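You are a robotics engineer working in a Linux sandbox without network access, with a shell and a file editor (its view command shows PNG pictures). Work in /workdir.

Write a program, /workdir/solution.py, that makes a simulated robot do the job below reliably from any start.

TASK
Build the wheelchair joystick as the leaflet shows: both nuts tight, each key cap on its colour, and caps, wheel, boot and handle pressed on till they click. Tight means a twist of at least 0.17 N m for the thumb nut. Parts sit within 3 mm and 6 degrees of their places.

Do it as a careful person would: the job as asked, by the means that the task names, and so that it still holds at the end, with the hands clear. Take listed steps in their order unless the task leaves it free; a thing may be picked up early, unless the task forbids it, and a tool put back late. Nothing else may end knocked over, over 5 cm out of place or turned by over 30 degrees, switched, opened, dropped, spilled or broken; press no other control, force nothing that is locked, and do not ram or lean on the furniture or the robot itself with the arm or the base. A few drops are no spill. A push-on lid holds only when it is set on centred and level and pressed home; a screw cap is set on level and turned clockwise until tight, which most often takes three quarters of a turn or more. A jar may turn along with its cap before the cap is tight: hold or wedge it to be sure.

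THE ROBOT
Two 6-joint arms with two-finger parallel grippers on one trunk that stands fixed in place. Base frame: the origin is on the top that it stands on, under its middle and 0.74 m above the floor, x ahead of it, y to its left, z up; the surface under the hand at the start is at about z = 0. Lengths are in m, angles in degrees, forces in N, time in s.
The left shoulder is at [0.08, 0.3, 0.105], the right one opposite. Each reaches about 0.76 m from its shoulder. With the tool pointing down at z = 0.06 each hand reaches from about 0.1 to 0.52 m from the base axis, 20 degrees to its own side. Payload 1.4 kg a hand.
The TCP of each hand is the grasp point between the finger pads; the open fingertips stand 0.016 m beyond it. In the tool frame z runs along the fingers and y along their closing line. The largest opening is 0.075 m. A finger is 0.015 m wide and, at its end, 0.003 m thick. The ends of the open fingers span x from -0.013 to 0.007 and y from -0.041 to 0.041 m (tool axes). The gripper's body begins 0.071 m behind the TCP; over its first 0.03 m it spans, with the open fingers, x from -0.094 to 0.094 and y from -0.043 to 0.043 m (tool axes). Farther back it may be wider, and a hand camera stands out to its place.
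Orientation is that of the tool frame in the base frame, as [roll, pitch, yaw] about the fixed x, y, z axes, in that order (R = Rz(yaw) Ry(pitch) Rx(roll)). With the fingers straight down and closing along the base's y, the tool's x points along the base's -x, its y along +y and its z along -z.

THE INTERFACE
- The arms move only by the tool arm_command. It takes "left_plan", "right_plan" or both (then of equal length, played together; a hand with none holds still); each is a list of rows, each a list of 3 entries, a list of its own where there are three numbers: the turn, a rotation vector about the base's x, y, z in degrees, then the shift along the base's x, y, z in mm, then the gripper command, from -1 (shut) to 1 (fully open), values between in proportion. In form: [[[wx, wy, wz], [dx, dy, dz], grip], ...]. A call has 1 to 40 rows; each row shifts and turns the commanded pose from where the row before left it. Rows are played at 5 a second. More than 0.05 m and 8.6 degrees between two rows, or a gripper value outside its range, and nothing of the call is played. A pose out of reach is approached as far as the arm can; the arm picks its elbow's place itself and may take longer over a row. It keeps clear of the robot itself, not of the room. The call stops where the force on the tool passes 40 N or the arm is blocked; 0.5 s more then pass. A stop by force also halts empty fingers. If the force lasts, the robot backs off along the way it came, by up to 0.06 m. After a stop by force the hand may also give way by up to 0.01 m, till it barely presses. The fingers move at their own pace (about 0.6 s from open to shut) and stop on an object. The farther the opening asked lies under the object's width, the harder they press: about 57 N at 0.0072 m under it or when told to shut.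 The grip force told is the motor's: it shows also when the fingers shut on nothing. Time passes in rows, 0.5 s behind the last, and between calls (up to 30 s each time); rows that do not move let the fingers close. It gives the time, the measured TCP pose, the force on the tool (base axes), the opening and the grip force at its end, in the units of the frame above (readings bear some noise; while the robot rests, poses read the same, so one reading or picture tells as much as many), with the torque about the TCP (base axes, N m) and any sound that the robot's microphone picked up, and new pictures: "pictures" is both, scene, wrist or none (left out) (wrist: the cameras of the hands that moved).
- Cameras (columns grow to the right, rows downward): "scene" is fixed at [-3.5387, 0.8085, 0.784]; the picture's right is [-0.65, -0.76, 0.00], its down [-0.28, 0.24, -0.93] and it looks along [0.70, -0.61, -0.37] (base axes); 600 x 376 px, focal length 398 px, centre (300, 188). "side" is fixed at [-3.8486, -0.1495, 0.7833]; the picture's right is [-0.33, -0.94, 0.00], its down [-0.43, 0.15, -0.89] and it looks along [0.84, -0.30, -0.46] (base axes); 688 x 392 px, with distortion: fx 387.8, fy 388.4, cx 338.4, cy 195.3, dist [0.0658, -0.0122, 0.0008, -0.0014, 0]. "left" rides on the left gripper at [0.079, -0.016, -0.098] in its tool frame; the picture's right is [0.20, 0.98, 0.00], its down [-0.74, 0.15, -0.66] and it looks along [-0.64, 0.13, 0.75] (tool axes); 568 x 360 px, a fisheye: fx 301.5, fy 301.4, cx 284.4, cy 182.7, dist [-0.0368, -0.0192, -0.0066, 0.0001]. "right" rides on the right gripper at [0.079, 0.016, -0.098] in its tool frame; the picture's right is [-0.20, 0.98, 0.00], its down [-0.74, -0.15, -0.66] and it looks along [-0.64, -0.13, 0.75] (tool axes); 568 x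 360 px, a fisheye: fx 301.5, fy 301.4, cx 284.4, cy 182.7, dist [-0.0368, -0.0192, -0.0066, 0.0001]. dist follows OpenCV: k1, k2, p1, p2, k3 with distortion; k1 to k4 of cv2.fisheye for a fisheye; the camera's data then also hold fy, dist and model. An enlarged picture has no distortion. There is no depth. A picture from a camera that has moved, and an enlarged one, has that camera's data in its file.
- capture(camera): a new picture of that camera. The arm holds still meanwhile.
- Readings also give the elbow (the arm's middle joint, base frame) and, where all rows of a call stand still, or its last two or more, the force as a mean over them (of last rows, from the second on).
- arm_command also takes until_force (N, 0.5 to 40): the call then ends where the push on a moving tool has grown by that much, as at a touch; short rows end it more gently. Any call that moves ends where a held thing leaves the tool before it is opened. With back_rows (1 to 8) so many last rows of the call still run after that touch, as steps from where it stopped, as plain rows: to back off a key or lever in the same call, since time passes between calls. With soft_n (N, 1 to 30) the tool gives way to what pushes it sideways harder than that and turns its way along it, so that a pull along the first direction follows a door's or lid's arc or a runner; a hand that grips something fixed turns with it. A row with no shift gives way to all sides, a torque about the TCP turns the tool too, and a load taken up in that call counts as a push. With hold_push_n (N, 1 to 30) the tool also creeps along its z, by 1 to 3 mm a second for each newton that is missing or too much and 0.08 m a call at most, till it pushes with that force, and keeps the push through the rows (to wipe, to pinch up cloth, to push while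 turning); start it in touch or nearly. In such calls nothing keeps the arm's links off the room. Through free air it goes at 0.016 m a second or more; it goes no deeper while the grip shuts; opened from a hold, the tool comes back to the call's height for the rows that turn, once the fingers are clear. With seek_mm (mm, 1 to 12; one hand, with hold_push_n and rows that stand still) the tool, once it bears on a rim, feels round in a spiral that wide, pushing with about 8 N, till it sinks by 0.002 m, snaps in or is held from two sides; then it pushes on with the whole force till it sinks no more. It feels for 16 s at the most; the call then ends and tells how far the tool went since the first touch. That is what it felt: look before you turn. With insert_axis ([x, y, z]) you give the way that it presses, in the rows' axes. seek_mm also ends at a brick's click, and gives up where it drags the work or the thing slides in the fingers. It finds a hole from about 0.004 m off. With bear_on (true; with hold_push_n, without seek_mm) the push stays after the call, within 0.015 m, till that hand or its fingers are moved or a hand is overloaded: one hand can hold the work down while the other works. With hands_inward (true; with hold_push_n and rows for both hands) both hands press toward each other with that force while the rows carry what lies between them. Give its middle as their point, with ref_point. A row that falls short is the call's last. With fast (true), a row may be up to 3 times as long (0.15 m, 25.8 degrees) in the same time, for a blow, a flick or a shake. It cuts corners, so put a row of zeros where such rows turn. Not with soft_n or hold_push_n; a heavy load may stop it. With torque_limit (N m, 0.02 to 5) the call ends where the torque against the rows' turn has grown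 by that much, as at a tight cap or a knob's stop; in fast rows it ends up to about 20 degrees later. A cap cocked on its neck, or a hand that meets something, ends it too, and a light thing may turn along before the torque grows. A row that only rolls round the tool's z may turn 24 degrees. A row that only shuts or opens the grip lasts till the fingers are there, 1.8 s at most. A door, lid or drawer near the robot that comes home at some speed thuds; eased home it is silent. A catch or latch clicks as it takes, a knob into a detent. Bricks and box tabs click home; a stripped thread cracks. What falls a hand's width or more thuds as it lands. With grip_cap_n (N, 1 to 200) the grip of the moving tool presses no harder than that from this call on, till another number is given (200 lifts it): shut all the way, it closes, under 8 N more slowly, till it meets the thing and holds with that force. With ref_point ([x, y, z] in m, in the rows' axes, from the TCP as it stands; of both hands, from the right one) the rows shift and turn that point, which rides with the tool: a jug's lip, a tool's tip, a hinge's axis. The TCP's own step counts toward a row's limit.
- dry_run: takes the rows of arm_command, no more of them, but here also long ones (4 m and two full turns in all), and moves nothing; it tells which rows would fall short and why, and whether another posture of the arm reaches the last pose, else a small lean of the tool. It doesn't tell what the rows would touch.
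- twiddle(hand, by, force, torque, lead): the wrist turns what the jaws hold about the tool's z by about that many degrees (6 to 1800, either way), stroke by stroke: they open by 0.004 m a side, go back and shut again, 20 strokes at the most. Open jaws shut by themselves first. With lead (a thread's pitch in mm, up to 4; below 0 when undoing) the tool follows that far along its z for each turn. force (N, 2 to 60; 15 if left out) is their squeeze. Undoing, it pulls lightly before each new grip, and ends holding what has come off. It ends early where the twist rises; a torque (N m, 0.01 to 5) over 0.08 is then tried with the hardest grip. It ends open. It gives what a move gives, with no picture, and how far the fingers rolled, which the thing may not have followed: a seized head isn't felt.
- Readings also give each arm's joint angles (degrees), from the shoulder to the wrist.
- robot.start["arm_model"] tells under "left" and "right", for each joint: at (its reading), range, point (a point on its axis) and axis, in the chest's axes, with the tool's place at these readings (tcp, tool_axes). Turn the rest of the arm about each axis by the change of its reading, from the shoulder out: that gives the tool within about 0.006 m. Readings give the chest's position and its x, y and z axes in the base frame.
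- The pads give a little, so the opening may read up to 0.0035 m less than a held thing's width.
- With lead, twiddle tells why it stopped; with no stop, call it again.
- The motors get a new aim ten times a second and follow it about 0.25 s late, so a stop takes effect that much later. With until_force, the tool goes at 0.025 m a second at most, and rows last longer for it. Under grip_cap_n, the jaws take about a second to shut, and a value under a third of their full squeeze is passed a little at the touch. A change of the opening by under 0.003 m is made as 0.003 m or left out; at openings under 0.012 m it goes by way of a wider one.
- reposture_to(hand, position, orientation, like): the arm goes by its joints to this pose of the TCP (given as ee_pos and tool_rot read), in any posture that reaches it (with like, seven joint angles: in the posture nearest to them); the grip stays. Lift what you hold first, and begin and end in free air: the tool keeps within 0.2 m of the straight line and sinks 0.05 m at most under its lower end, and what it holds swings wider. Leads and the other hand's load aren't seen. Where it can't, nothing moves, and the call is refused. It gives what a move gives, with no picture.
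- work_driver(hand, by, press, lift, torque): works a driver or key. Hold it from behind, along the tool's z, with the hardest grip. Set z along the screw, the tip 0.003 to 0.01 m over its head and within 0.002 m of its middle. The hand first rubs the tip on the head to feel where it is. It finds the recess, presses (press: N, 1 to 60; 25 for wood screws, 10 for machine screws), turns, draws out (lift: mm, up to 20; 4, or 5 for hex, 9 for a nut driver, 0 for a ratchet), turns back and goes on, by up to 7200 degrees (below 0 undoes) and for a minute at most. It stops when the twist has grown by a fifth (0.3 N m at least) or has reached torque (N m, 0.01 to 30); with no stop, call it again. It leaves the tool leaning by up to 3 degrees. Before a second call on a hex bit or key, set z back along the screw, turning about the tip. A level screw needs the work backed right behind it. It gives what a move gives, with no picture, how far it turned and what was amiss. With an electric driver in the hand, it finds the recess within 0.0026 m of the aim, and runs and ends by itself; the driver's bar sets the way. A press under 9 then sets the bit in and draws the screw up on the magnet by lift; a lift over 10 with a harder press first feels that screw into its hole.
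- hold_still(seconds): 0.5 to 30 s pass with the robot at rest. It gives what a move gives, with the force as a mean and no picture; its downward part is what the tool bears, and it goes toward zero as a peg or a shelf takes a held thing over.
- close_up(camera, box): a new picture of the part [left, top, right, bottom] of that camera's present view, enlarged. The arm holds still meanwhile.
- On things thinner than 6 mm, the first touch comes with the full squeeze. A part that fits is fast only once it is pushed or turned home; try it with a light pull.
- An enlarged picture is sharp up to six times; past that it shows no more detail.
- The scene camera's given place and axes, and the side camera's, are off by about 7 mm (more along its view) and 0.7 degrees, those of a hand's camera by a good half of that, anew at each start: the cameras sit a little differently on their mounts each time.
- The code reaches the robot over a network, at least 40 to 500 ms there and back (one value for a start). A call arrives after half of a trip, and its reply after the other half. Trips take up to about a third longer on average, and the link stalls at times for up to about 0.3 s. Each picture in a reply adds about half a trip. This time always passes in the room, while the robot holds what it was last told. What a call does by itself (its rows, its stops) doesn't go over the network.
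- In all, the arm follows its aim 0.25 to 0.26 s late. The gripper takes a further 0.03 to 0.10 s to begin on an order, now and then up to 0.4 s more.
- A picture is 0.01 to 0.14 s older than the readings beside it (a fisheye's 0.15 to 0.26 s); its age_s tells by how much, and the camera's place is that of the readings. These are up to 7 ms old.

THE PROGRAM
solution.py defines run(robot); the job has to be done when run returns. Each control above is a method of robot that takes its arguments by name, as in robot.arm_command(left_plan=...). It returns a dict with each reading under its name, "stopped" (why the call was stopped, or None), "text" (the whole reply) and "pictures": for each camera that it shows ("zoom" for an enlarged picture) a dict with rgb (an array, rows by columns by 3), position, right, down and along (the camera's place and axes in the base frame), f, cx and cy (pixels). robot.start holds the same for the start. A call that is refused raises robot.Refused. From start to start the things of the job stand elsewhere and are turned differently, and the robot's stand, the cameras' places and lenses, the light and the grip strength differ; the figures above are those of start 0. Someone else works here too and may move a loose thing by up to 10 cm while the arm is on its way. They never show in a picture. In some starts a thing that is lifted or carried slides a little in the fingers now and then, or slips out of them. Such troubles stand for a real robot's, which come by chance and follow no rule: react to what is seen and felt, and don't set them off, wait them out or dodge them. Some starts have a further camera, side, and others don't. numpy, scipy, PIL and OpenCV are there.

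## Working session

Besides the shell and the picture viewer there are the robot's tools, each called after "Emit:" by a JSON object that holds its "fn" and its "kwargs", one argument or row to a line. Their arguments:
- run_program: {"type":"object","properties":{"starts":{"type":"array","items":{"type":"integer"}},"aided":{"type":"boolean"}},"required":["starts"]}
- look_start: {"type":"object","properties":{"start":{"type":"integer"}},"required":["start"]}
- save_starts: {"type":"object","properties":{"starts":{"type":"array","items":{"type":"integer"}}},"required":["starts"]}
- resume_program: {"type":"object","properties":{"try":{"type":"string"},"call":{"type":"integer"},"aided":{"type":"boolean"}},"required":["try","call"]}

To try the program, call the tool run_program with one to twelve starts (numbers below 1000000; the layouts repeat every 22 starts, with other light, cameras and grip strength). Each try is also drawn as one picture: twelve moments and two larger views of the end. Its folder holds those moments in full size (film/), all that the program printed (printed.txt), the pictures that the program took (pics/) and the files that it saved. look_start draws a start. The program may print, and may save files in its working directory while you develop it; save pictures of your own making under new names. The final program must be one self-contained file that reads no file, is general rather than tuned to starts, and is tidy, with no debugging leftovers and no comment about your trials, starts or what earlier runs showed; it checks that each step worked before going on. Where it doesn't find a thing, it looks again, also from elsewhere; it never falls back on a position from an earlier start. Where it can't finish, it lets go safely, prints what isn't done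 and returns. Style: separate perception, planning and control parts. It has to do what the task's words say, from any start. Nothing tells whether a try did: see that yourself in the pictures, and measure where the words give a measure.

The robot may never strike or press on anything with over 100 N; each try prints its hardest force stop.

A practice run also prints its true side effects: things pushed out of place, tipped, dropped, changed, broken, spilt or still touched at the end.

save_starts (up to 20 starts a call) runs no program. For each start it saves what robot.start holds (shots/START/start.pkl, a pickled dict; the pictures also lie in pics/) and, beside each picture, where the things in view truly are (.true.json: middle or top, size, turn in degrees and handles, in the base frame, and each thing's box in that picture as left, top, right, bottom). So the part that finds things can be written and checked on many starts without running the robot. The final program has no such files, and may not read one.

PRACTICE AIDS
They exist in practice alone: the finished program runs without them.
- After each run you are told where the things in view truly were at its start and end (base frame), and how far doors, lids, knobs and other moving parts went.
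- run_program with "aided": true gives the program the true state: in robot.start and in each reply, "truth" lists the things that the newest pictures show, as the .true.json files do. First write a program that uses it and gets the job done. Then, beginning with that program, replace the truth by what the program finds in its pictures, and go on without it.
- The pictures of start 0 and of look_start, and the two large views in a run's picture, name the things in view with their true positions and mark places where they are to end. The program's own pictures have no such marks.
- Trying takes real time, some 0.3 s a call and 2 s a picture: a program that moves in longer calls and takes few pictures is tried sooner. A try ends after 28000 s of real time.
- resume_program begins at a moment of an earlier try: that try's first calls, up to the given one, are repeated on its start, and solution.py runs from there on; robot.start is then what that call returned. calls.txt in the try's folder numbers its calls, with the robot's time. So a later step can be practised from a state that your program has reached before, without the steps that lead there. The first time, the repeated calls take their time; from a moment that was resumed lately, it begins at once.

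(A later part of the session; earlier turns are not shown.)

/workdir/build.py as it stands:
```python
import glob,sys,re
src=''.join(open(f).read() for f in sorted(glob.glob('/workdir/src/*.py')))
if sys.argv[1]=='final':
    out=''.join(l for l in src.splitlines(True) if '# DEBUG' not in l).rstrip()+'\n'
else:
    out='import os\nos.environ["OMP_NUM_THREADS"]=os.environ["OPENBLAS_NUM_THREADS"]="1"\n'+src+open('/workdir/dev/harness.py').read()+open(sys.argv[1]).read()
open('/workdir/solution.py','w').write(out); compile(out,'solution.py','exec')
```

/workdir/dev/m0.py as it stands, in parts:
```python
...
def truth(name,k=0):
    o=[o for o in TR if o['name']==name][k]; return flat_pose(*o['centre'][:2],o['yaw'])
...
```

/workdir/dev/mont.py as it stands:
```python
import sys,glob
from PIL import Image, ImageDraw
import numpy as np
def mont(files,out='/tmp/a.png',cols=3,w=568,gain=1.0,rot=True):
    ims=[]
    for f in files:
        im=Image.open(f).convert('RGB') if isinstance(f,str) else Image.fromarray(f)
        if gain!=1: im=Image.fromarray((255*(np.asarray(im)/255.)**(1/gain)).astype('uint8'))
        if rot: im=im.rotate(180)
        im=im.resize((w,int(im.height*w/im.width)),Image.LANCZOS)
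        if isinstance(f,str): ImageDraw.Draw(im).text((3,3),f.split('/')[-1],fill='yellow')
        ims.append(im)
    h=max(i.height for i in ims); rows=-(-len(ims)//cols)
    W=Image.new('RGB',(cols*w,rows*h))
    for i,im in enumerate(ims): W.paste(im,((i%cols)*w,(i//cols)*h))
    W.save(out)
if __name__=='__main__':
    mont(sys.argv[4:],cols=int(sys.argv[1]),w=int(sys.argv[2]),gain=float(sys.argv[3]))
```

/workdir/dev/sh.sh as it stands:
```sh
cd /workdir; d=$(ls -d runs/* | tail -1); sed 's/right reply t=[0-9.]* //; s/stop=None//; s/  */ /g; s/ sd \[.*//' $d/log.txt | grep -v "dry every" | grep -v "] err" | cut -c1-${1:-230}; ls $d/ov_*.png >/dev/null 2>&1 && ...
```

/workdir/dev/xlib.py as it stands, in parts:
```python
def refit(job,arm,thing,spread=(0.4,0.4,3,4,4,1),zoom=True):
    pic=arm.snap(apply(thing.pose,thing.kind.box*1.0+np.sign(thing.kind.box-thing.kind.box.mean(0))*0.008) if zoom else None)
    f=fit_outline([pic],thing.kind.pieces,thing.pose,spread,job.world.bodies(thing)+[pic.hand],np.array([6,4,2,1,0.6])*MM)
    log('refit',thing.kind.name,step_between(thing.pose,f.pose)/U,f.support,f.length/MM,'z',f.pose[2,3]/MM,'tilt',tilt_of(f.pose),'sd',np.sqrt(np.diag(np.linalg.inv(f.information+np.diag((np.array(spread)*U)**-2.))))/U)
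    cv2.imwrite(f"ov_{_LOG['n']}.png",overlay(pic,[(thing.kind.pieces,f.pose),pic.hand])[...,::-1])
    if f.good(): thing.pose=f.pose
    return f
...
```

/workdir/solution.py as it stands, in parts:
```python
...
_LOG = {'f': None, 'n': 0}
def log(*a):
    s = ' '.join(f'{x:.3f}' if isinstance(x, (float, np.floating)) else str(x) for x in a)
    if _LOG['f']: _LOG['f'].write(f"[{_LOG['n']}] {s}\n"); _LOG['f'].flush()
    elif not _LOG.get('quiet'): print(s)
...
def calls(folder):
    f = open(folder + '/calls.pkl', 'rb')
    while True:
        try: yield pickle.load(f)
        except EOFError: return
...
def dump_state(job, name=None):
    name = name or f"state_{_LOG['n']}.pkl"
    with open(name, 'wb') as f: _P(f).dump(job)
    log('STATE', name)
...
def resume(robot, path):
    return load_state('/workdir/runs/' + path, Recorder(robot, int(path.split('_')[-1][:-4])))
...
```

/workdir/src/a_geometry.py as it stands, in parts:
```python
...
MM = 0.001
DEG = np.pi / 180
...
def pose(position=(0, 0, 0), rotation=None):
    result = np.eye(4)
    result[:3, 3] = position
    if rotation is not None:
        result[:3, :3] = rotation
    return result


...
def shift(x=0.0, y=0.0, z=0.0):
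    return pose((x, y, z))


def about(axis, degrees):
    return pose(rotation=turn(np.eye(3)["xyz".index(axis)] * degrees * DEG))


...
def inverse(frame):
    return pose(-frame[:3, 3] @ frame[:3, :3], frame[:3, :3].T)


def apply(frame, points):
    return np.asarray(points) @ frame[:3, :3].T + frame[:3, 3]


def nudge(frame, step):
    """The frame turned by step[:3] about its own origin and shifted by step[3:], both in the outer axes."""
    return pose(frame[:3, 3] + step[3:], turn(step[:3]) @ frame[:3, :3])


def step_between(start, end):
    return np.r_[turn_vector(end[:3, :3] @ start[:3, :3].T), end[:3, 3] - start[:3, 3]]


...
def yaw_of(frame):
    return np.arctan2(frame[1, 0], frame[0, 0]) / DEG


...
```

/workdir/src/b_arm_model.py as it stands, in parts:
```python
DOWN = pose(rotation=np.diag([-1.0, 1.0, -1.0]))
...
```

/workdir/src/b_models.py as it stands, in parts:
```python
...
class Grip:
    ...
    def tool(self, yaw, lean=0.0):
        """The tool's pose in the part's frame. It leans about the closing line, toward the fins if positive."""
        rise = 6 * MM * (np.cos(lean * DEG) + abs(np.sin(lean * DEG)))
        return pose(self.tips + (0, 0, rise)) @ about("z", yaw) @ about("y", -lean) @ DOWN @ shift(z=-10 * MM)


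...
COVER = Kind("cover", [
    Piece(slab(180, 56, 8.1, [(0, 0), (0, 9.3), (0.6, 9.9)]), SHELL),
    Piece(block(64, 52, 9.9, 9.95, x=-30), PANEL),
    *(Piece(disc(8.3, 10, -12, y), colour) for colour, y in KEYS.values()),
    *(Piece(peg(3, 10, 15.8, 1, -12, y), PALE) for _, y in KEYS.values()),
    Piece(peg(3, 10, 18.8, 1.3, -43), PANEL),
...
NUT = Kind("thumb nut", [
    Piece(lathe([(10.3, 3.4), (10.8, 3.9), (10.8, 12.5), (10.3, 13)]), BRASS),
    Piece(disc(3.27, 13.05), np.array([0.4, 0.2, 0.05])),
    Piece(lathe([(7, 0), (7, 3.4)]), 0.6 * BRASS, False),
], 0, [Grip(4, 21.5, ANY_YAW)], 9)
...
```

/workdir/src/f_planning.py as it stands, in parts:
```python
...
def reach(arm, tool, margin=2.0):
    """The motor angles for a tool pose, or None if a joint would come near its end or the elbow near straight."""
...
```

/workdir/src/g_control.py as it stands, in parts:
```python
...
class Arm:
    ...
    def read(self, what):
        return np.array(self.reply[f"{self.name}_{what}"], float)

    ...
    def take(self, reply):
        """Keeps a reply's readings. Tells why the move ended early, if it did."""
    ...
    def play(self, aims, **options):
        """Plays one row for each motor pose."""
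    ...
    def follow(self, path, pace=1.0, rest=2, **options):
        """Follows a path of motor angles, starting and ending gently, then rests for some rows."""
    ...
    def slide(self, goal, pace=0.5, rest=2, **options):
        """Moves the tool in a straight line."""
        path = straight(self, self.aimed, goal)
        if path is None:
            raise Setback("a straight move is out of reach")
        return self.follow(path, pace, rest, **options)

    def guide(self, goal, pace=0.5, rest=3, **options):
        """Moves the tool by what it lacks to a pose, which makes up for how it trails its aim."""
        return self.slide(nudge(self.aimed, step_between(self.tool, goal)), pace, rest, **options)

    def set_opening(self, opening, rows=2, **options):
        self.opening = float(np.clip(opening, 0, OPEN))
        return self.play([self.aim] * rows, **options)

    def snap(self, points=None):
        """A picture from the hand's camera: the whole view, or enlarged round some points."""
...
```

Emit:
{"fn": "resume_program", "kwargs": {
  "try": "014_start0",
  "call": 130,
  "aided": true
}}

```text
start 0: the program ran to its end; ended at 355 s after 52 calls; force stops 0; side effects: jp nut1 is still touched; picture: runs/017_start0/film.png
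truly, at the start (base frame, m): joystick case middle [0.325, -0.176, 0.028], turned -42.0 degrees; stick unit middle [0.326, 0.008, 0.043], turned -148.0 degrees; circuit board middle [0.197, -0.264, 0.01], turned -77.0 degrees; joystick cover middle [0.17, 0.143, 0.01], turned 47.0 degrees; thumb nut middle [0.382, -0.024, 0.007], turned 34.0 degrees; key cap middle [0.542, -0.228, 0.006], turned -103.0 degrees; key cap middle [0.278, -0.427, 0.006], turned 45.0 degrees; key cap middle [0.234, -0.186, 0.006], turned -28.0 degrees; speed wheel middle [0.341, -0.057, 0.008], turned -101.0 degrees; rubber boot middle [0.424, -0.304, 0.013], turned 68.0 degrees; stick handle middle [0.522, -0.163, 0.014], turned -64.0 degrees; calculator middle [0.24, 0.382, 0.01], turned -53.0 degrees; joystick leaflet middle [0.555, 0.013, 0.133], turned -47.0 degrees
truly, at the end (base frame, m): joystick case middle [0.272, -0.527, 0.028], turned -49.0 degrees; stick unit middle [0.292, -0.55, 0.047], turned 41.0 degrees; joystick cover middle [0.273, -0.527, 0.044], turned -49.0 degrees; thumb nut middle [0.146, -0.341, 0.007], turned 114.0 degrees; thumb nut middle [0.221, -0.469, 0.056], turned 20.0 degrees; key cap middle [0.278, -0.427, 0.006], turned 45.0 degrees; rubber boot middle [0.424, -0.304, 0.013], turned 68.0 degrees; calculator middle [0.24, 0.382, 0.01], turned -53.0 degrees
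```

```bash
cd /workdir && sh dev/sh.sh 200 8
```

```text
[130] choose 0.326 0 0
[132] z=51.3 lag=[ 0.52 -0.17 -0.32 -0.09 -1.48 0.62] F=[ 0.3 -2.9 -0.4] Tz=[-0.02 0.02 0.02] w=75 gf=0.0 
[133] refit cover [ 0.04 -0.01 0.08 -0.51 1.72 1.53] 1.000 877.589 z 1.489 tilt 0.045
[134] z=44.5 lag=[ 0.53 -0.13 -0.24 -0.01 -1.33 0.83] F=[-0.1 -2.5 -0.4] Tz=[ 0. -0.02 -0.01] w=75 gf=0.1 
[135] z=19.3 lag=[-0.2 0.14 -0.17 -0.46 -2.08 -5.55] F=[1.2 2.7 1.1] Tz=[-0.04 -0.01 -0.01] w=75 gf=0.0 
[136] z=21.5 lag=[-0.21 0.18 -0.09 -0.34 -0.66 -3.52] F=[1.2 1.4 0.2] Tz=[0. 0.04 0. ] w=75 gf=0.1 
[137] z=21.2 lag=[-0.18 -0.11 0.1 -0.14 -0.96 -3.82] F=[ 0.3 2.5 -0.6] Tz=[-0.02 0.07 0.01] w=55 gf=57.2 
[138] z=52.3 lag=[-0.08 -0.03 0. -0.38 -1.33 -5.52] F=[ 0.4 0. -0.9] Tz=[ 0.02 0.02 -0.02] w=55 gf=56.9 
[139] inhand cover [-0.25 -0.06 -0.06 -0.54 0.2 -0.61] 1.000 798.741 w 55.000
[141] z=121.4 lag=[-0.12 -0.38 -0.31 -1.08 -1.39 -1.08] F=[-0.6 -0.6 0.5] Tz=[ 0.04 -0.01 0. ] w=55 gf=57.0 
[142] refit case [-0.03 0.09 0.26 1.07 1.02 -0.12] 0.945 161.897 z -1.018 tilt 0.194
[143] z=120.6 lag=[-0.03 -0.08 -0.29 -0.68 -0.82 -1.77] F=[-1.2 1.2 -1.9] Tz=[-0.04 -0.02 -0.04] w=55 gf=56.5 
[144] z=114.9 lag=[-0.14 -0.23 -0.17 -0.64 -1.1 -1.24] F=[-0.3 -1. -0.2] Tz=[-0.01 -0.01 0.01] w=55 gf=57.2 
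[144] h 62 part-in-seat [ 0.05 -0.17 0.11 0.21 -0.14 62.48]
[145] z=93.3 lag=[-0.32 -0.46 0.04 -1.15 -0.82 -0.3 ] F=[-0.3 -0.2 -0.2] Tz=[-0.02 0.03 -0.02] w=55 gf=56.9 
[145] h 40 part-in-seat [ 0.06 -0.28 0.21 -0.55 -0.18 40.88]
[146] z=79.4 lag=[-0.36 -0.41 0.25 -0.81 -1.25 -0.32] F=[ 0. -0.4 0. ] Tz=[ 0.03 -0.01 -0.05] w=55 gf=57.0 
[146] h 27 part-in-seat [-0.05 0.02 0.21 0.46 -0.06 26.96]
[147] refit case [0. 0. 0. 0. 0. 0.] 0.000 0.000 z -1.018 tilt 0.194
[148] inhand cover [-0.04 0.03 0.02 0.03 -0.03 -0.01] 0.998 796.343 w 55.000
[149] z=75.4 lag=[ 0.01 -0.17 0.04 -0.92 -1.02 -0.43] F=[0.3 0.1 0. ] Tz=[-0.01 -0.02 0.02] w=55 gf=57.3 
[149] h 23 part-in-seat [ 0.06 0.45 -0.2 -0.41 0.1 23. ]
[150] z=69.8 lag=[ 0.16 -0.14 -0.16 -1.51 -1.14 -2.02] F=[-0.3 -0.5 0. ] Tz=[-0.02 -0.01 0.01] w=55 gf=57.0 
[150] h 19 part-in-seat [ 0.07 0.15 -0.2 -0.42 -0.43 17.44]
[151] z=68.6 lag=[ 0.1 -0.17 -0.26 -1.07 -1.48 0.21] F=[-0.1 1. -0.7] Tz=[-0.01 0.03 -0.03] w=55 gf=56.6 
[151] h 14 part-in-seat [-0.03 -0.05 -0.11 0.5 0.06 16.19]
[152] z=60.2 lag=[-0.12 -0.34 -0.17 -1.41 -1.24 0.06] F=[ 0.2 -0.4 -0.4] Tz=[-0.02 0.03 -0.03] w=55 gf=57.3 
[152] h 8 part-in-seat [-0.01 -0.26 0.09 -0.43 -0.09 7.78]
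[153] z=54.4 lag=[-0.04 -0.24 -0.18 -1.82 -1.03 -0.96] F=[-0.6 0. -1. ] Tz=[ 0.01 -0.01 0. ] w=55 gf=56.9 
[153] h 3 part-in-seat [-0.02 0.14 -0. -0.55 -0.16 1.99]
[154] z=52.9 lag=[ 0.03 -0.15 -0.08 -1.32 -1.27 -0.48] F=[-0.6 1.3 0.1] Tz=[-0.01 -0.03 0.02] w=55 gf=57.2 
[154] h 0 part-in-seat [-0.02 0.14 0.1 0.4 0.18 0.5 ]
[155] z=52.7 lag=[ 0.11 -0.05 -0.09 -0.7 -1.89 1.82] F=[0.3 0.3 1.8] Tz=[-0.06 -0.06 0.01] w=55 gf=57.4 
[155] h -2 part-in-seat [-0.02 0.14 -0. 0.77 0. 0.3 ]
[156] z=53.0 lag=[-0.01 -0.01 -0.1 -0.74 -0.56 0.32] F=[-0.6 -0.1 0.3] Tz=[-0.02 -0.04 -0.02] w=55 gf=57.2 
[157] z=52.8 lag=[-0.09 -0.08 -0.1 -0.74 -0.86 0.22] F=[ 0.2 -0.1 -0.5] Tz=[ 0.01 0. -0.01] w=74 gf=0.1 
[158] z=109.6 lag=[ 0.2 0.2 -0.1 -0.81 -0.64 -3.12] F=[-0.1 -0.4 -0.7] Tz=[-0.03 0. 0.01] w=74 gf=0.0 
[159] refit cover [-0.03 -0.2 0.01 0.36 -0.24 -0.09] 0.962 857.856 z 33.472 tilt 0.117
[159] [ 0.08 -0.21 -0.09 0.93 -0.74 34.49] [('joystick case', [0.271, -0.527, 0.028], -49.0, 0, [0.0, 0.055]), ('joystick cover', [0.272, -0.527, 0.044], -49.0, 0, [0.034, 0.053])]
[161] z=44.7 lag=[ 0.02 -0.13 -0.28 -0.65 -0.81 -0.16] F=[0.2 0.1 0.8] Tz=[ 0. 0.03 -0.01] w=43 gf=0.2 
[162] refit thumb nut [ 0.01 0.03 -0.17 0.19 0.81 1.11] 0.916 84.698 z 0.968 tilt 0.038
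[163] z=40.1 lag=[ 0.16 -0.6 -0.09 -0.25 -0.94 2.08] F=[-0.8 -0.5 0.3] Tz=[ 0.03 0.01 -0.01] w=43 gf=0.0 
[164] z=25.6 lag=[ 0.16 -0.38 0.09 -0.46 -1.21 0.69] F=[ 0.2 -0.4 -0.7] Tz=[-0.04 0.06 0.02] w=43 gf=0.0 
[165] z=22.3 lag=[ 0.19 -0.3 0.27 -0.16 -1.25 2.03] F=[-0.6 -0.1 -0.2] Tz=[0. 0.03 0.02] w=43 gf=0.1 
[166] z=20.1 lag=[ 0.16 -0.17 -0.03 -0.66 -1.05 -0.17] F=[-1. -0.5 0.9] Tz=[ 0. -0.02 -0.04] w=21 gf=57.2 
[167] z=39.1 lag=[-0.43 0.57 -0.06 -2.09 -2.28 -6.47] F=[ 0.1 0. -0.9] Tz=[ 0.04 -0.02 -0.01] w=21 gf=56.8 
[168] inhand thumb nut [ 0.16 -0.88 -0.01 -0.35 0.15 -1.26] 0.667 51.478 w 20.600
[170] z=93.6 lag=[-0.42 -0.29 0.07 -0.38 -1.59 0.33] F=[1.5 0. 0.2] Tz=[-0.01 0.02 -0.03] w=21 gf=57.4 
[171] z=87.5 lag=[-0.33 -0.24 0.23 -1.14 -1.5 -0.62] F=[-0.2 0.2 0.3] Tz=[0.02 0. 0. ] w=21 gf=56.8 
[171] h 25 part-in-seat [ 0.08 0.07 0.17 -0.81 -0.07 24.06]
[172] refit cover [ 0.03 0.02 0.14 0.3 0.73 -0.31] 0.953 318.724 z 33.157 tilt 0.121
[173] inhand thumb nut [ 0.05 0.15 0.02 0.43 0.05 -0.54] 0.672 52.121 w 20.600
[174] z=79.9 lag=[-0.24 -0.13 0.05 -1.44 -1.79 -0.3 ] F=[ 1.4 -0.8 0.2] Tz=[ 0.04 0.01 -0.01] w=21 gf=57.1 
[174] h 17 part-in-seat [ 0.06 0.15 -0.18 -0.27 -0.3 17.34]
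[175] z=76.9 lag=[-0.22 -0.09 -0.14 -1.32 -1.53 0.03] F=[-0.3 -0.4 -0.3] Tz=[0.01 0.01 0.04] w=21 gf=56.6 
[175] h 14 part-in-seat [ 0.01 0.07 -0.18 -0.05 0.3 14.34]
[176] refit cover [-0.01 -0.03 0.03 0.48 0.21 -0.1 ] 0.964 283.203 z 33.062 tilt 0.138
[177] inhand thumb nut [-0.04 0.39 -0.01 0.25 0.01 -0.26] 0.821 63.572 w 20.600
[178] z=73.2 lag=[-0.04 -0.09 -0.05 -1.86 -1.44 -1.06] F=[ 0.6 0.1 -0.1] Tz=[0. 0.01 0. ] w=21 gf=56.9 
[178] h 12 part-in-seat [ 0.19 0.06 0.08 -0.59 0.05 10.94]
[179] z=73.0 lag=[ 0.15 -0.09 0.14 -1.98 -1.22 -0.34] F=[-0.4 0.2 0.8] Tz=[0.01 0.02 0.01] w=21 gf=56.9 
[179] h 10 part-in-seat [ 0.19 0.06 0.18 -0.26 0.26 10.75]
[180] z=70.1 lag=[ 0.19 -0.09 -0.07 -3. -0.67 -0.51] F=[ 0.1 -0.4 0.6] Tz=[ 0.03 0.01 -0.01] w=21 gf=57.2 
[180] h 8 part-in-seat [ 0.05 0.03 -0.22 -1.18 0.28 7.83]
[181] z=69.3 lag=[ 0.3 -0.02 -0.19 -3.7 0.4 0.52] F=[-0.2 0.8 -0.7] Tz=[-0.04 0. 0. ] w=21 gf=57.1 
[181] h 6 part-in-seat [ 0.09 0.12 -0.11 -1.1 0.84 7.06]
[182] z=68.3 lag=[ 0.41 0.05 -0.3 -4.29 1.7 2.57] F=[-0.6 0.3 2.6] Tz=[-0.01 -0.07 0.01] w=21 gf=57.0 
[182] h 4 part-in-seat [ 0.09 0.12 -0.11 -1.07 1.07 6.07]
[182] STATE state_182.pkl
```

View /tmp/a.png

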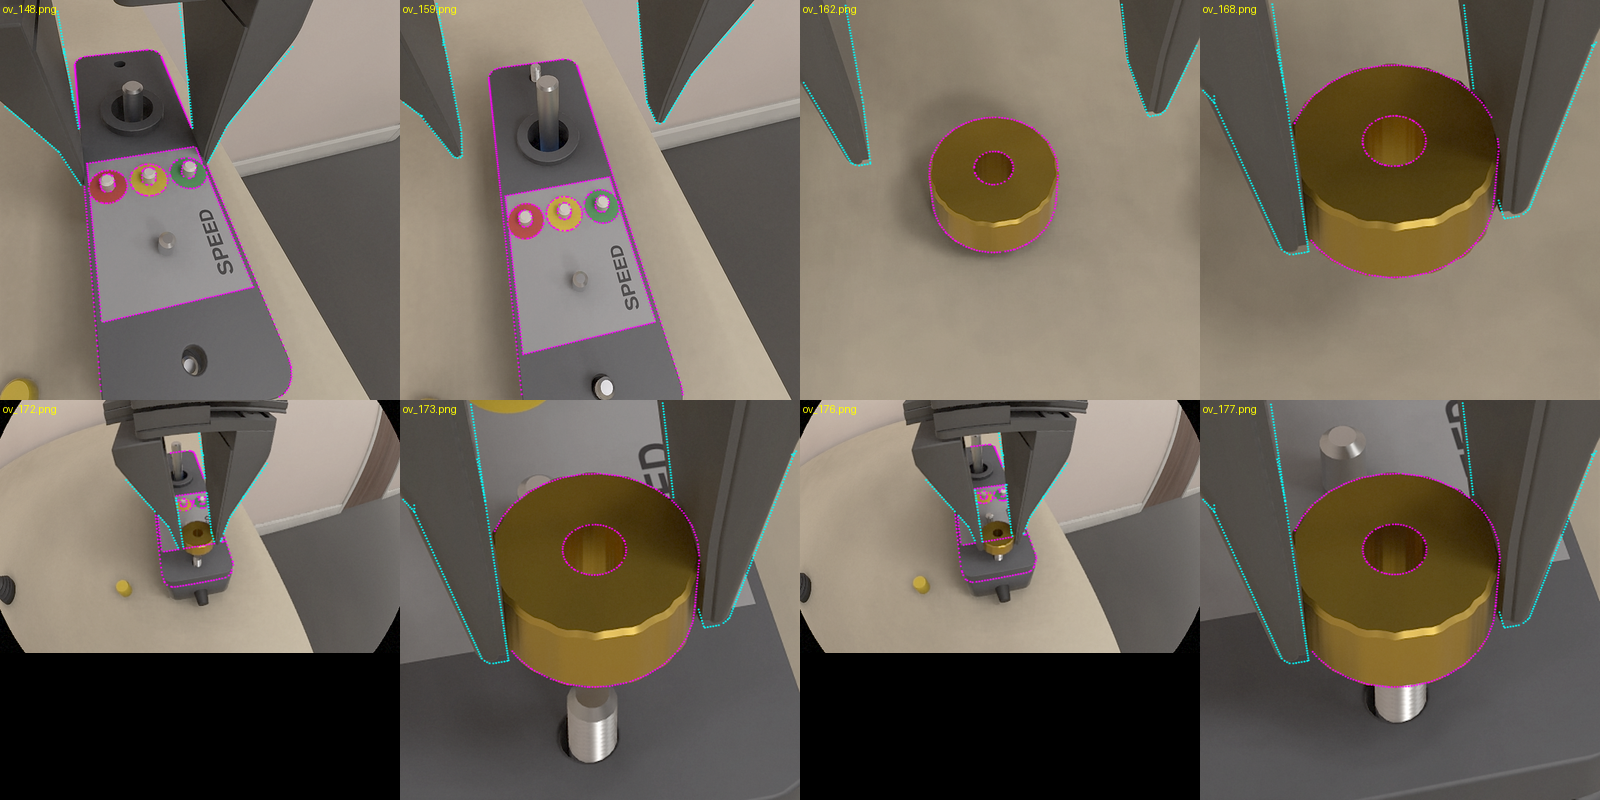

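```bash
cd /workdir && cat > dev/x5.py <<'E'
exec(open('/workdir/dev/xlib.py').read())
def run(robot):
    job=resume(robot,'017_start0/state_182.pkl'); a=job.right; r=a.robot
    cover=next(t for t in job.world.things if t.kind is COVER); nut=a.held
    for k in range(3):
        rep=r.twiddle(hand='right',by=1800,lead=1.0,torque=0.25); a.take(rep); log(rep['text'][:500]); log('aim?',step_between(a.aim,a.told)/U)
        a.aim=a.told; a.opening=a.width; nut.pose=pose(nut.pose[:3,3]); 
        pic=a.snap(apply(a.tool@a.hold,NUT.box*1.5)); cv2.imwrite(f"ov_{_LOG['n']}.png",pic.rgb[...,::-1])
        log(truth(job,'nut','case'))
    dump_state(job)
E
python3 build.py dev/x5.py; tail -3 runs/017_start0/calls.txt | cut -c1-200
```

```text
180 352.3 s arm_command
181 353.8 s arm_command
182 355.4 s arm_command
```

Emit:
{"fn": "resume_program", "kwargs": {
  "try": "017_start0",
  "call": 182,
  "aided": true
}}

```text
start 0: the program ran to its end; ended at 558 s after 6 calls; force stops 0; side effects: jp cover is still touched; picture: runs/018_start0/film.png
truly, at the start (base frame, m): joystick case middle [0.325, -0.176, 0.028], turned -42.0 degrees; stick unit middle [0.326, 0.008, 0.043], turned -148.0 degrees; circuit board middle [0.197, -0.264, 0.01], turned -77.0 degrees; joystick cover middle [0.17, 0.143, 0.01], turned 47.0 degrees; thumb nut middle [0.382, -0.024, 0.007], turned 34.0 degrees; key cap middle [0.542, -0.228, 0.006], turned -103.0 degrees; key cap middle [0.278, -0.427, 0.006], turned 45.0 degrees; key cap middle [0.234, -0.186, 0.006], turned -28.0 degrees; speed wheel middle [0.341, -0.057, 0.008], turned -101.0 degrees; rubber boot middle [0.424, -0.304, 0.013], turned 68.0 degrees; stick handle middle [0.522, -0.163, 0.014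], turned -64.0 degrees; calculator middle [0.24, 0.382, 0.01], turned -53.0 degrees; joystick leaflet middle [0.555, 0.013, 0.133], turned -47.0 degrees
truly, at the end (base frame, m): joystick case middle [0.276, -0.531, 0.028], turned -49.0 degrees; stick unit middle [0.296, -0.553, 0.047], turned 41.0 degrees; joystick cover middle [0.277, -0.531, 0.044], turned -49.0 degrees; thumb nut middle [0.146, -0.341, 0.007], turned 114.0 degrees; thumb nut middle [0.225, -0.473, 0.056], turned -104.0 degrees; key cap middle [0.278, -0.427, 0.006], turned 45.0 degrees; calculator middle [0.24, 0.382, 0.01], turned -53.0 degrees
```

```bash
cd /workdir && sh dev/sh.sh 600 8
```

```text
[183] z=64.1 lag=[ 1.01 -7.63 -128.03 -7.19 0.4 0.57] F=[-1. 0.6 0.5] Tz=[0. 0.02 0.13] w=75 gf=0.1 {'fingers rolled': 102.0, 'strokes': 4}
[183] clock: 417.3
left_ee_pos: [0.1937, 0.3698, 0.162]
left_tool_rot: [178.3, 10.4, -155.3]
left_force: [-0.2, -0.5, -0.1]
left_mean force: [-0.04, 0.0, 0.09]
left_wrist_torque: [0.02, 0.0, -0.01]
left_width: 0.075
left_grasp_force: 0.0
left_joint angles: [-25.6, -25.5, 0.0, 114.8, 80.3, 91.5, -0.9]
left_elbow: [-0.024, 0.26, 0.343]
right_ee_pos: [0.2137, -0.4815, 0.0681]
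right_tool_rot: [177.1, -0.1, 5.1]
right_force: [-1.0, 0.6, 0.5]
right_mean force: [-0.33, 0.24, -0.11]
right_wrist_torque: [0.0, 
[183] aim? [ 1.01 -7.63 -128.03 -7.19 0.4 0.57]
[184] [('joystick case', [0.272, -0.528, 0.028], -49.0, 0, [0.0, 0.055]), ('thumb nut', [0.222, -0.47, 0.056], -80.0, 0, [0.05, 0.063])]
[185] z=61.1 lag=[ 0.98 -1.03 -1.39 -1.9 -0.6 -3.2 ] F=[-0.1 -0.3 0.6] Tz=[ 0.05 -0.06 0.11] w=75 gf=0.1 {'fingers rolled': 3.0, 'strokes': 3}
[185] clock: 494.1
left_ee_pos: [0.1938, 0.3698, 0.162]
left_tool_rot: [178.3, 10.4, -155.3]
left_force: [0.2, -0.6, 0.2]
left_mean force: [-0.19, 0.1, 0.01]
left_wrist_torque: [0.0, 0.02, 0.01]
left_width: 0.075
left_grasp_force: 0.0
left_joint angles: [-25.6, -25.5, 0.0, 114.8, 80.3, 91.5, -0.9]
left_elbow: [-0.024, 0.26, 0.343]
right_ee_pos: [0.2118, -0.4821, 0.0649]
right_tool_rot: [178.0, -1.2, 3.7]
right_force: [-0.1, -0.3, 0.6]
right_mean force: [0.01, 0.07, 0.61]
right_wrist_torque: [0.05, -0.
[185] aim? [ 0.98 -1.03 -1.39 -1.9 -0.6 -3.2 ]
[186] [('joystick case', [0.272, -0.53, 0.028], -48.0, 0, [0.0, 0.055]), ('thumb nut', [0.221, -0.472, 0.056], -83.0, 0, [0.05, 0.063])]
[187] z=60.3 lag=[-0.35 1.37 29.6 -4.2 -3.4 -2.2 ] F=[-0.1 -0.5 0.2] Tz=[-0.01 -0.03 0.03] w=75 gf=0.0 {'fingers rolled': 19.0, 'strokes': 2}
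[187] clock: 557.6
left_ee_pos: [0.1938, 0.3699, 0.162]
left_tool_rot: [178.3, 10.4, -155.3]
left_force: [-0.2, 0.7, 0.3]
left_mean force: [-0.15, 0.11, -0.07]
left_wrist_torque: [0.03, 0.01, 0.03]
left_width: 0.075
left_grasp_force: 0.0
left_joint angles: [-25.6, -25.5, 0.0, 114.8, 80.3, 91.5, -0.9]
left_elbow: [-0.024, 0.26, 0.343]
right_ee_pos: [0.2076, -0.4855, 0.0627]
right_tool_rot: [178.1, 0.2, 33.3]
right_force: [-0.1, -0.5, 0.2]
right_mean force: [0.18, -0.37, 0.39]
right_wrist_torque: [-0.01
[187] aim? [-0.35 1.37 29.6 -4.2 -3.4 -2.2 ]
[188] [('joystick case', [0.276, -0.531, 0.028], -49.0, 0, [0.0, 0.055]), ('thumb nut', [0.225, -0.473, 0.056], -104.0, 0, [0.05, 0.063])]
[188] STATE state_188.pkl
```

```bash
cd /workdir && cat > dev/txt.py <<'E'
import sys,pickle,glob
d=sys.argv[1] if len(sys.argv)>1 and sys.argv[1]!='-' else sorted(glob.glob('/workdir/runs/*'))[-1]
names=sys.argv[2:] 
f=open(d+'/calls.pkl','rb')
while True:
    try: n,k,r=pickle.load(f)
    except EOFError: break
    if n in names or any(x in k for x in names):
        print(n,{a:b for a,b in k.items() if 'plan' not in a},'|',' ; '.join(l for l in r['text'].splitlines() if not l.startswith(('left_','chest','right_e','right_j','right_t'))))
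E
python3 dev/txt.py - twiddle
```

```text
twiddle {'hand': 'right', 'by': 1800, 'lead': 1.0, 'torque': 0.25} | clock: 417.3 ; right_force: [-1.0, 0.6, 0.5] ; right_mean force: [-0.33, 0.24, -0.11] ; right_wrist_torque: [0.0, 0.02, 0.13] ; right_width: 0.0748 ; right_grasp_force: 0.1 ; fingers rolled: 102.0 ; strokes: 4
twiddle {'hand': 'right', 'by': 1800, 'lead': 1.0, 'torque': 0.25} | clock: 494.1 ; right_force: [-0.1, -0.3, 0.6] ; right_mean force: [0.01, 0.07, 0.61] ; right_wrist_torque: [0.05, -0.06, 0.11] ; right_width: 0.075 ; right_grasp_force: 0.1 ; fingers rolled: 3.0 ; strokes: 3
twiddle {'hand': 'right', 'by': 1800, 'lead': 1.0, 'torque': 0.25} | clock: 557.6 ; right_force: [-0.1, -0.5, 0.2] ; right_mean force: [0.18, -0.37, 0.39] ; right_wrist_torque: [-0.01, -0.03, 0.03] ; right_width: 0.0748 ; right_grasp_force: 0.0 ; fingers rolled: 19.0 ; strokes: 2
```

View /tmp/a.png

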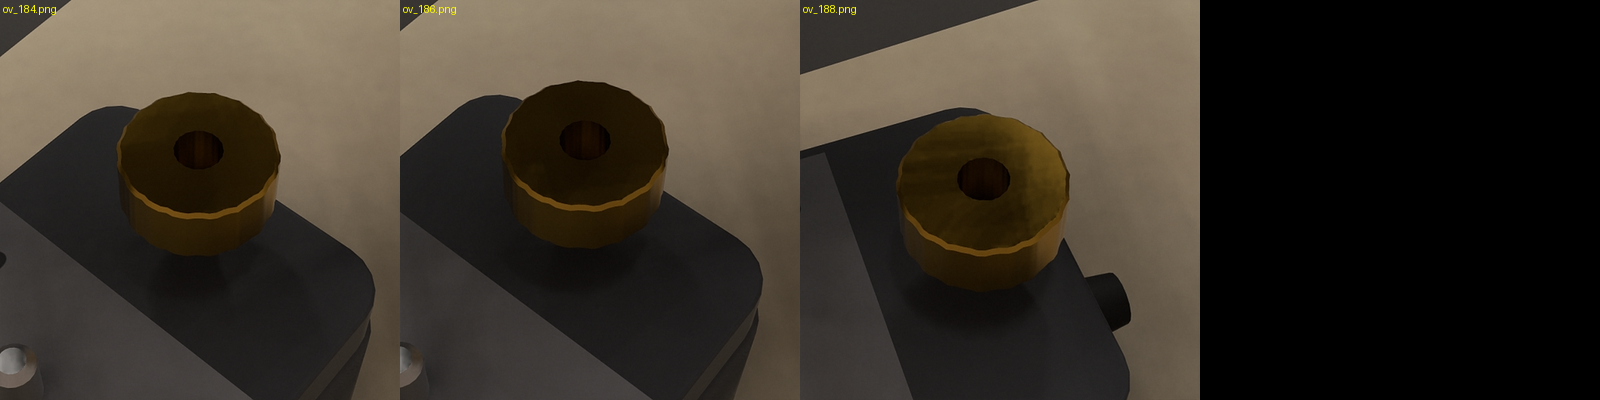

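```bash
cd /workdir && python3 - <<'E'
import pickle
f=open('runs/018_start0/calls.pkl','rb')
while True:
    try: n,k,r=pickle.load(f)
    except EOFError: break
    if n=='twiddle': print({a:b for a,b in r.items() if not a.startswith('left') and a not in('text','truth')}); print(r['text'][-300:])
E
cat runs/018_start0/printed.txt | head; ls runs/018_start0
```

```text
{'stopped': None, 'clock': 417.3, 'right_ee_pos': [0.2137, -0.4815, 0.0681], 'right_tool_rot': [177.1, -0.1, 5.1], 'right_force': [-1.0, 0.6, 0.5], 'right_mean force': [-0.33, 0.24, -0.11], 'right_wrist_torque': [0.0, 0.02, 0.13], 'right_width': 0.0748, 'right_grasp_force': 0.1, 'right_joint angles': [-58.4, -13.6, 0.0, 129.7, 61.3, 91.2, 116.5], 'right_elbow': [0.038, -0.264, 0.3621], 'chest position': [0.0, 0.0002, 0.1048], 'chest axes': [[1.0, 0.0, 0.0], [0.0, 1.0, 0.0], [0.0, 0.0, 1.0]], 'fingers rolled': 102.0, 'strokes': 4, 'pictures': {}}
: [0.0, 0.02, 0.13]
right_width: 0.0748
right_grasp_force: 0.1
right_joint angles: [-58.4, -13.6, 0.0, 129.7, 61.3, 91.2, 116.5]
right_elbow: [0.038, -0.264, 0.3621]
chest position: [0.0, 0.0002, 0.1048]
chest axes: [[1.0, 0.0, 0.0], [0.0, 1.0, 0.0], [0.0, 0.0, 1.0]]
fingers rolled: 102.0
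strokes: 4
{'stopped': None, 'clock': 494.1, 'right_ee_pos': [0.2118, -0.4821, 0.0649], 'right_tool_rot': [178.0, -1.2, 3.7], 'right_force': [-0.1, -0.3, 0.6], 'right_mean force': [0.01, 0.07, 0.61], 'right_wrist_torque': [0.05, -0.06, 0.11], 'right_width': 0.075, 'right_grasp_force': 0.1, 'right_joint angles': [-59.9, -13.5, 0.0, 130.5, 60.7, 89.8, 116.4], 'right_elbow': [0.039, -0.2641, 0.362], 'chest position': [0.0, 0.0002, 0.1048], 'chest axes': [[1.0, 0.0, 0.0], [0.0, 1.0, 0.0], [0.0, 0.0, 1.0]], 'fingers rolled': 3.0, 'strokes': 3, 'pictures': {}}
e: [0.05, -0.06, 0.11]
right_width: 0.075
right_grasp_force: 0.1
right_joint angles: [-59.9, -13.5, 0.0, 130.5, 60.7, 89.8, 116.4]
right_elbow: [0.039, -0.2641, 0.362]
chest position: [0.0, 0.0002, 0.1048]
chest axes: [[1.0, 0.0, 0.0], [0.0, 1.0, 0.0], [0.0, 0.0, 1.0]]
fingers rolled: 3.0
strokes: 3
{'stopped': None, 'clock': 557.6, 'right_ee_pos': [0.2076, -0.4855, 0.0627], 'right_tool_rot': [178.1, 0.2, 33.3], 'right_force': [-0.1, -0.5, 0.2], 'right_mean force': [0.18, -0.37, 0.39], 'right_wrist_torque': [-0.01, -0.03, 0.03], 'right_width': 0.0748, 'right_grasp_force': 0.0, 'right_joint angles': [-62.1, -7.6, 0.0, 126.0, 59.7, 90.0, 84.6], 'right_elbow': [0.0529, -0.287, 0.3672], 'chest position': [0.0, 0.0002, 0.1048], 'chest axes': [[1.0, 0.0, 0.0], [0.0, 1.0, 0.0], [0.0, 0.0, 1.0]], 'fingers rolled': 19.0, 'strokes': 2, 'pictures': {}}
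 [-0.01, -0.03, 0.03]
right_width: 0.0748
right_grasp_force: 0.0
right_joint angles: [-62.1, -7.6, 0.0, 126.0, 59.7, 90.0, 84.6]
right_elbow: [0.0529, -0.287, 0.3672]
chest position: [0.0, 0.0002, 0.1048]
chest axes: [[1.0, 0.0, 0.0], [0.0, 1.0, 0.0], [0.0, 0.0, 1.0]]
fingers rolled: 19.0
strokes: 2
calls.pkl
calls.txt
film
film.png
log.txt
ov_184.png
ov_186.png
ov_188.png
pics
printed.txt
solution.py
state_188.pkl
```

```bash
cd /workdir && cat > dev/x5.py <<'E'
exec(open('/workdir/dev/xlib.py').read())
def roll_to(a,deg,step=20,rest=2,**k):
    an=a.aim_angles; n=int(abs(deg-an[5]/DEG)/step)+1
    aims=[a.aim@about('z',(deg-an[5]/DEG)*i/n) for i in range(1,n+1)]
    return a.play(aims+aims[-1:]*rest,**k)
def run(robot):
    job=resume(robot,'017_start0/state_182.pkl'); a=job.right; r=a.robot
    cover=next(t for t in job.world.things if t.kind is COVER); nut=a.held
    a.slide(nudge(a.aimed,np.r_[0,0,0,3*MM,-2*MM,0]))
    nut.pose=a.tool@a.hold; hold=a.hold; a.held=None; grip_z=-hold[2,3]
    for k in range(9):
        st=roll_to(a,100,torque_limit=0.25); log('roll',a.read('joint angles')[-1])
        nut.pose=pose(apply(a.tool,hold[:3,3]))
        a.set_opening(32*MM,1)
        roll_to(a,-100)
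        refit(job,a,nut,(0.2,0.2,0.1,2,2,0.7))
        t=a.tool; goal=pose(nut.pose[:3,3]+(0,0,hold[2,3]),(about('z',yaw_of(t)-180)@DOWN)[:3,:3]); log('off',step_between(t,goal)/U); a.guide(goal)
        hold=inverse(a.tool)@nut.pose; hold[1,3]=0; log('hold',hold[:3,3]/MM)
        a.set_opening(0,1)
        log(truth(job,'nut','case'))
        if st: break
    dump_state(job)
E
python3 build.py dev/x5.py
```

```text
(no output)
```

Emit:
{"fn": "resume_program", "kwargs": {
  "try": "017_start0",
  "call": 182,
  "aided": true
}}

```text
start 0: the program ran to its end; ended at 451 s after 55 calls; force stops 0; side effects: none; picture: runs/019_start0/film.png
truly, at the start (base frame, m): joystick case middle [0.325, -0.176, 0.028], turned -42.0 degrees; stick unit middle [0.326, 0.008, 0.043], turned -148.0 degrees; circuit board middle [0.197, -0.264, 0.01], turned -77.0 degrees; joystick cover middle [0.17, 0.143, 0.01], turned 47.0 degrees; thumb nut middle [0.382, -0.024, 0.007], turned 34.0 degrees; key cap middle [0.542, -0.228, 0.006], turned -103.0 degrees; key cap middle [0.278, -0.427, 0.006], turned 45.0 degrees; key cap middle [0.234, -0.186, 0.006], turned -28.0 degrees; speed wheel middle [0.341, -0.057, 0.008], turned -101.0 degrees; rubber boot middle [0.424, -0.304, 0.013], turned 68.0 degrees; stick handle middle [0.522, -0.163, 0.014], turned -64.0 degrees; calculator middle [0.24, 0.382, 0.01], turned -53.0 degrees; joystick leaflet middle [0.555, 0.013, 0.133], turned -47.0 degrees
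truly, at the end (base frame, m): joystick case middle [0.263, -0.528, 0.028], turned -44.0 degrees; stick unit middle [0.285, -0.549, 0.047], turned 46.0 degrees; joystick cover middle [0.263, -0.527, 0.044], turned -44.0 degrees; thumb nut middle [0.146, -0.341, 0.007], turned 114.0 degrees; thumb nut middle [0.208, -0.474, 0.056], turned -150.0 degrees; key cap middle [0.278, -0.427, 0.006], turned 45.0 degrees; key cap middle [0.234, -0.186, 0.006], turned -28.0 degrees; speed wheel middle [0.341, -0.057, 0.008], turned -101.0 degrees; calculator middle [0.24, 0.382, 0.01], turned -53.0 degrees
```

```bash
cd /workdir && sh dev/sh.sh 200 8 | grep -v "w=3[0-9]"
```

```text
[183] z=68.4 lag=[ 0.69 0.33 -0.2 -6.95 3.43 2.6 ] F=[-3.3 1.4 0.7] Tz=[ 0. -0.1 -0.02] w=21 gf=57.0 
[184] z=68.7 lag=[ 1.74 0.33 1.55 -3.75 9.43 3.6 ] F=[-0.9 2.6 3. ] Tz=[-0.34 -0.25 0.06] w=21 gf=56.9 
[184] roll 87.800
[187] refit thumb nut [ 0. -0. -0. -2.93 -4.01 -0.56] 0.106 8.327 z 48.892 tilt 0.004
[187] off [ 0.34 1.54 0.01 -4.76 12.96 5.59]
[188] hold [-4.62 0. 17.32]
[189] z=66.8 lag=[ 0.33 -0.23 -0.22 -0.16 -0.69 -1.31] F=[ 0.5 0. -0.2] Tz=[0.02 0.04 0.02] w=0 gf=43.5 
[189] [('joystick case', [0.262, -0.526, 0.028], -44.0, 0, [0.0, 0.055]), ('thumb nut', [0.146, -0.341, 0.007], 114.0, 0, [0.0, 0.013]), ('thumb nut', [0.207, -0.473, 0.056], -66.0, 0, [0.05, 0.063])]
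[190] z=69.9 lag=[-0.37 0.07 0.33 0.14 -1.29 -0.41] F=[0. 0.7 0.4] Tz=[-0.01 -0.03 0.01] w=0 gf=44.1 
[190] roll 78.100
[193] refit thumb nut [ 0.01 0. 0. 0.69 -2.78 -0.02] 0.081 3.691 z 52.584 tilt 0.007
[193] off [ -2.85 -8.11 0.28 29.52 -16.31 -2.91]
[194] hold [-12.3 0. 15.37]
[195] z=65.4 lag=[ 0.1 0.59 -1.09 -6.82 0.6 0.24] F=[-1.2 1.3 0.1] Tz=[ 0. 0.03 -0.05] w=0 gf=41.4 
[195] [('joystick case', [0.263, -0.528, 0.028], -44.0, 0, [0.0, 0.055]), ('thumb nut', [0.146, -0.341, 0.007], 114.0, 0, [0.0, 0.013]), ('thumb nut', [0.208, -0.474, 0.056], -150.0, 0, [0.049, 0.062]
[196] z=67.0 lag=[ 0.1 0.31 0.25 -1.02 -1.5 -1.26] F=[ 1.4 -0.6 1.1] Tz=[0.01 0. 0.04] w=0 gf=41.1 
[196] roll 78.900
[199] refit thumb nut [-0. 0. 0. 0.81 2.49 0.14] 0.006 0.479 z 51.175 tilt 0.004
[199] off [ 2.41 5.83 0.14 -0.61 -9.1 2.32]
[200] hold [ 2.07 0. 15.56]
[201] z=66.6 lag=[ 0.21 -0.31 -0.07 -0.78 -0.77 -0.72] F=[0.9 0.9 0. ] Tz=[-0.02 0.04 0.01] w=0 gf=43.9 
[201] [('joystick case', [0.263, -0.528, 0.028], -44.0, 0, [0.0, 0.055]), ('thumb nut', [0.146, -0.341, 0.007], 114.0, 0, [0.0, 0.013]), ('thumb nut', [0.208, -0.474, 0.056], -150.0, 0, [0.049, 0.062]
[202] z=68.5 lag=[ 0.14 0.21 0.04 -0.98 -0.17 -1.42] F=[ 0.8 0.1 -0.4] Tz=[0. 0.01 0.04] w=0 gf=43.7 
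[202] roll 80.700
[205] refit thumb nut [-0. 0. -0. 0.25 0.71 0.06] 0.075 6.684 z 53.066 tilt 0.002
[205] off [-0.23 -0.27 0. 7.2 2.22 2.8 ]
[206] hold [-0.35 0. 16.21]
[207] z=69.2 lag=[ 0.18 -0.06 -0.12 -1.76 -0.59 -0.86] F=[ 0.1 -0.5 -0.7] Tz=[ 0. -0.01 -0.01] w=0 gf=44.4 
[207] [('joystick case', [0.263, -0.528, 0.028], -44.0, 0, [0.0, 0.055]), ('thumb nut', [0.146, -0.341, 0.007], 114.0, 0, [0.0, 0.013]), ('thumb nut', [0.208, -0.474, 0.056], -150.0, 0, [0.049, 0.062]
[208] z=70.9 lag=[-0.1 0.19 0.2 -0.96 -0.39 -1.76] F=[ 0.5 -0.7 0. ] Tz=[0.02 0. 0.04] w=0 gf=43.6 
[208] roll 80.800
[211] refit thumb nut [ 0. -0.01 -0. -2.85 -1.52 -0.28] 0.075 6.685 z 54.397 tilt 0.006
[211] off [-0.28 0.36 0. 5.56 -0.12 2.04]
[212] hold [-0.52 0. 16.48]
[213] z=71.1 lag=[ 0.17 -0.05 -0.24 -1.45 -0.78 -0.9 ] F=[ 0.3 -0.3 -0.2] Tz=[0. 0.03 0.01] w=0 gf=43.7 
[213] [('joystick case', [0.263, -0.528, 0.028], -44.0, 0, [0.0, 0.055]), ('thumb nut', [0.146, -0.341, 0.007], 114.0, 0, [0.0, 0.013]), ('thumb nut', [0.208, -0.474, 0.056], -150.0, 0, [0.049, 0.062]
[214] z=72.9 lag=[-0.05 0.31 0.03 -1.35 -0.98 -1.7 ] F=[ 0.9 -0.4 0.1] Tz=[-0.01 0.03 0.02] w=0 gf=43.9 
[214] roll 81.200
[217] refit thumb nut [ 0. -0. 0. -0.14 -0.19 -0.02] 0.000 0.000 z 56.380 tilt 0.001
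[217] off [ 0.22 -0.13 -0. 4.73 0.41 1.95]
[218] hold [-0.18 0. 16.65]
[219] z=73.1 lag=[ 0.09 0.01 -0.31 -1.83 -0.78 -0.84] F=[-0.7 -0.3 -0.6] Tz=[-0.05 0.03 0.02] w=0 gf=43.8 
[219] [('joystick case', [0.263, -0.528, 0.028], -44.0, 0, [0.0, 0.055]), ('thumb nut', [0.146, -0.341, 0.007], 114.0, 0, [0.0, 0.013]), ('thumb nut', [0.208, -0.474, 0.056], -150.0, 0, [0.049, 0.062]
[220] z=75.7 lag=[ 0.13 0.29 0.18 -1.43 -0.38 -0.84] F=[ 0.3 -1. 0. ] Tz=[ 0.02 0.02 -0.01] w=0 gf=43.6 
[220] roll 81.300
[223] refit thumb nut [ 0. -0. 0. -0.2 -0.17 -0.02] 0.000 0.000 z 59.019 tilt 0.001
[223] off [ 0.08 0.02 -0. 4.71 0.96 3.93]
[224] hold [-0.37 0. 18.26]
[225] z=77.2 lag=[ 0.14 -0.31 -0.13 -0.99 -1.29 -0.57] F=[ 0.7 -0.6 0.6] Tz=[ 0.02 -0.02 0.03] w=0 gf=43.8 
[225] [('joystick case', [0.263, -0.528, 0.028], -44.0, 0, [0.0, 0.055]), ('thumb nut', [0.146, -0.341, 0.007], 114.0, 0, [0.0, 0.013]), ('thumb nut', [0.208, -0.474, 0.056], -150.0, 0, [0.049, 0.062]
[226] z=79.0 lag=[ 0.02 0.24 0.37 -0.69 -0.69 -1.37] F=[ 0.2 -0.3 0.6] Tz=[0.01 0.02 0.01] w=0 gf=43.8 
[226] roll 81.300
[229] refit thumb nut [-0. -0. 0. -0.13 0.02 0.01] 0.000 0.000 z 60.771 tilt 0.005
[229] off [-0.05 -0.12 0. 5.69 0.62 2.89]
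[230] hold [-0.27 0. 18.86]
[231] z=79.7 lag=[ 0.17 -0.21 -0.04 -1.06 -1.38 -0.89] F=[-0.1 -0.6 0.1] Tz=[ 0.01 0. -0.02] w=0 gf=44.0 
[231] [('joystick case', [0.263, -0.528, 0.028], -44.0, 0, [0.0, 0.055]), ('thumb nut', [0.146, -0.341, 0.007], 114.0, 0, [0.0, 0.013]), ('thumb nut', [0.208, -0.474, 0.056], -150.0, 0, [0.049, 0.062]
[232] z=81.6 lag=[-0.02 0.27 0.41 -1.36 -0.48 -1.59] F=[ 0.4 -0.8 0.5] Tz=[-0.02 0. 0. ] w=0 gf=43.4 
[232] roll 81.500
[235] refit thumb nut [0. 0. 0. 0. 0. 0.] 0.000 0.000 z 62.771 tilt 0.000
[235] off [0.02 0.11 0. 4.75 0.85 2.52]
[236] hold [ 0.01 0. 19.04]
[237] z=81.9 lag=[ 0.25 0.09 -0.13 -1.66 -0.57 -1.2 ] F=[-0.3 0.4 -0.9] Tz=[ 0.03 -0.02 -0.02] w=0 gf=43.7 
[237] [('joystick case', [0.263, -0.528, 0.028], -44.0, 0, [0.0, 0.055]), ('thumb nut', [0.146, -0.341, 0.007], 114.0, 0, [0.0, 0.013]), ('thumb nut', [0.208, -0.474, 0.056], -150.0, 0, [0.049, 0.062]
[237] STATE state_237.pkl
```

```bash
cd /workdir && cat > dev/x5.py <<'E'
exec(open('/workdir/dev/xlib.py').read())
def spin(a,start,by,drop=0,pace=1,**k):
    n=int(abs(by)/4)+1
    return a.follow([reach(a,shift(z=-drop*i/n)@start@about('z',by*i/n),0) for i in range(1,n+1)],pace,**k)
def run(robot):
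    job=resume(robot,'017_start0/state_182.pkl'); a=job.right; r=a.robot
    cover=next(t for t in job.world.things if t.kind is COVER); nut=a.held
    a.slide(shift(z=-1*MM)@a.tool)
    nut.pose=a.tool@a.hold; hold=a.hold; a.held=None; by=100
    for k in range(6):
        t=a.tool; st=spin(a,a.aimed,by,0.5*MM,torque_limit=0.25); log('roll',a.read('joint angles')[-1],'moved',step_between(t,a.tool)/U); by=200
        nut.pose=pose(apply(a.tool,hold[:3,3]))
        a.set_opening(32*MM,1)
        spin(a,a.aimed,-200)
        refit(job,a,nut,(0.2,0.2,0.1,2,2,0.7))
        t=a.tool; goal=pose(nut.pose[:3,3]+(0,0,hold[2,3]),(about('z',yaw_of(t)-180)@DOWN)[:3,:3]); log('off',step_between(t,goal)/U); a.guide(goal)
        hold=inverse(a.tool)@nut.pose; hold[1,3]=0; log('hold',hold[:3,3]/MM)
        a.set_opening(0,1)
        log([x[1:3]+x[4:] for x in truth(job,'nut','case') if x[1][2]>0.02])
        if st or a.width<0.01: break
    dump_state(job)
E
python3 build.py dev/x5.py
```

```text
(no output)
```

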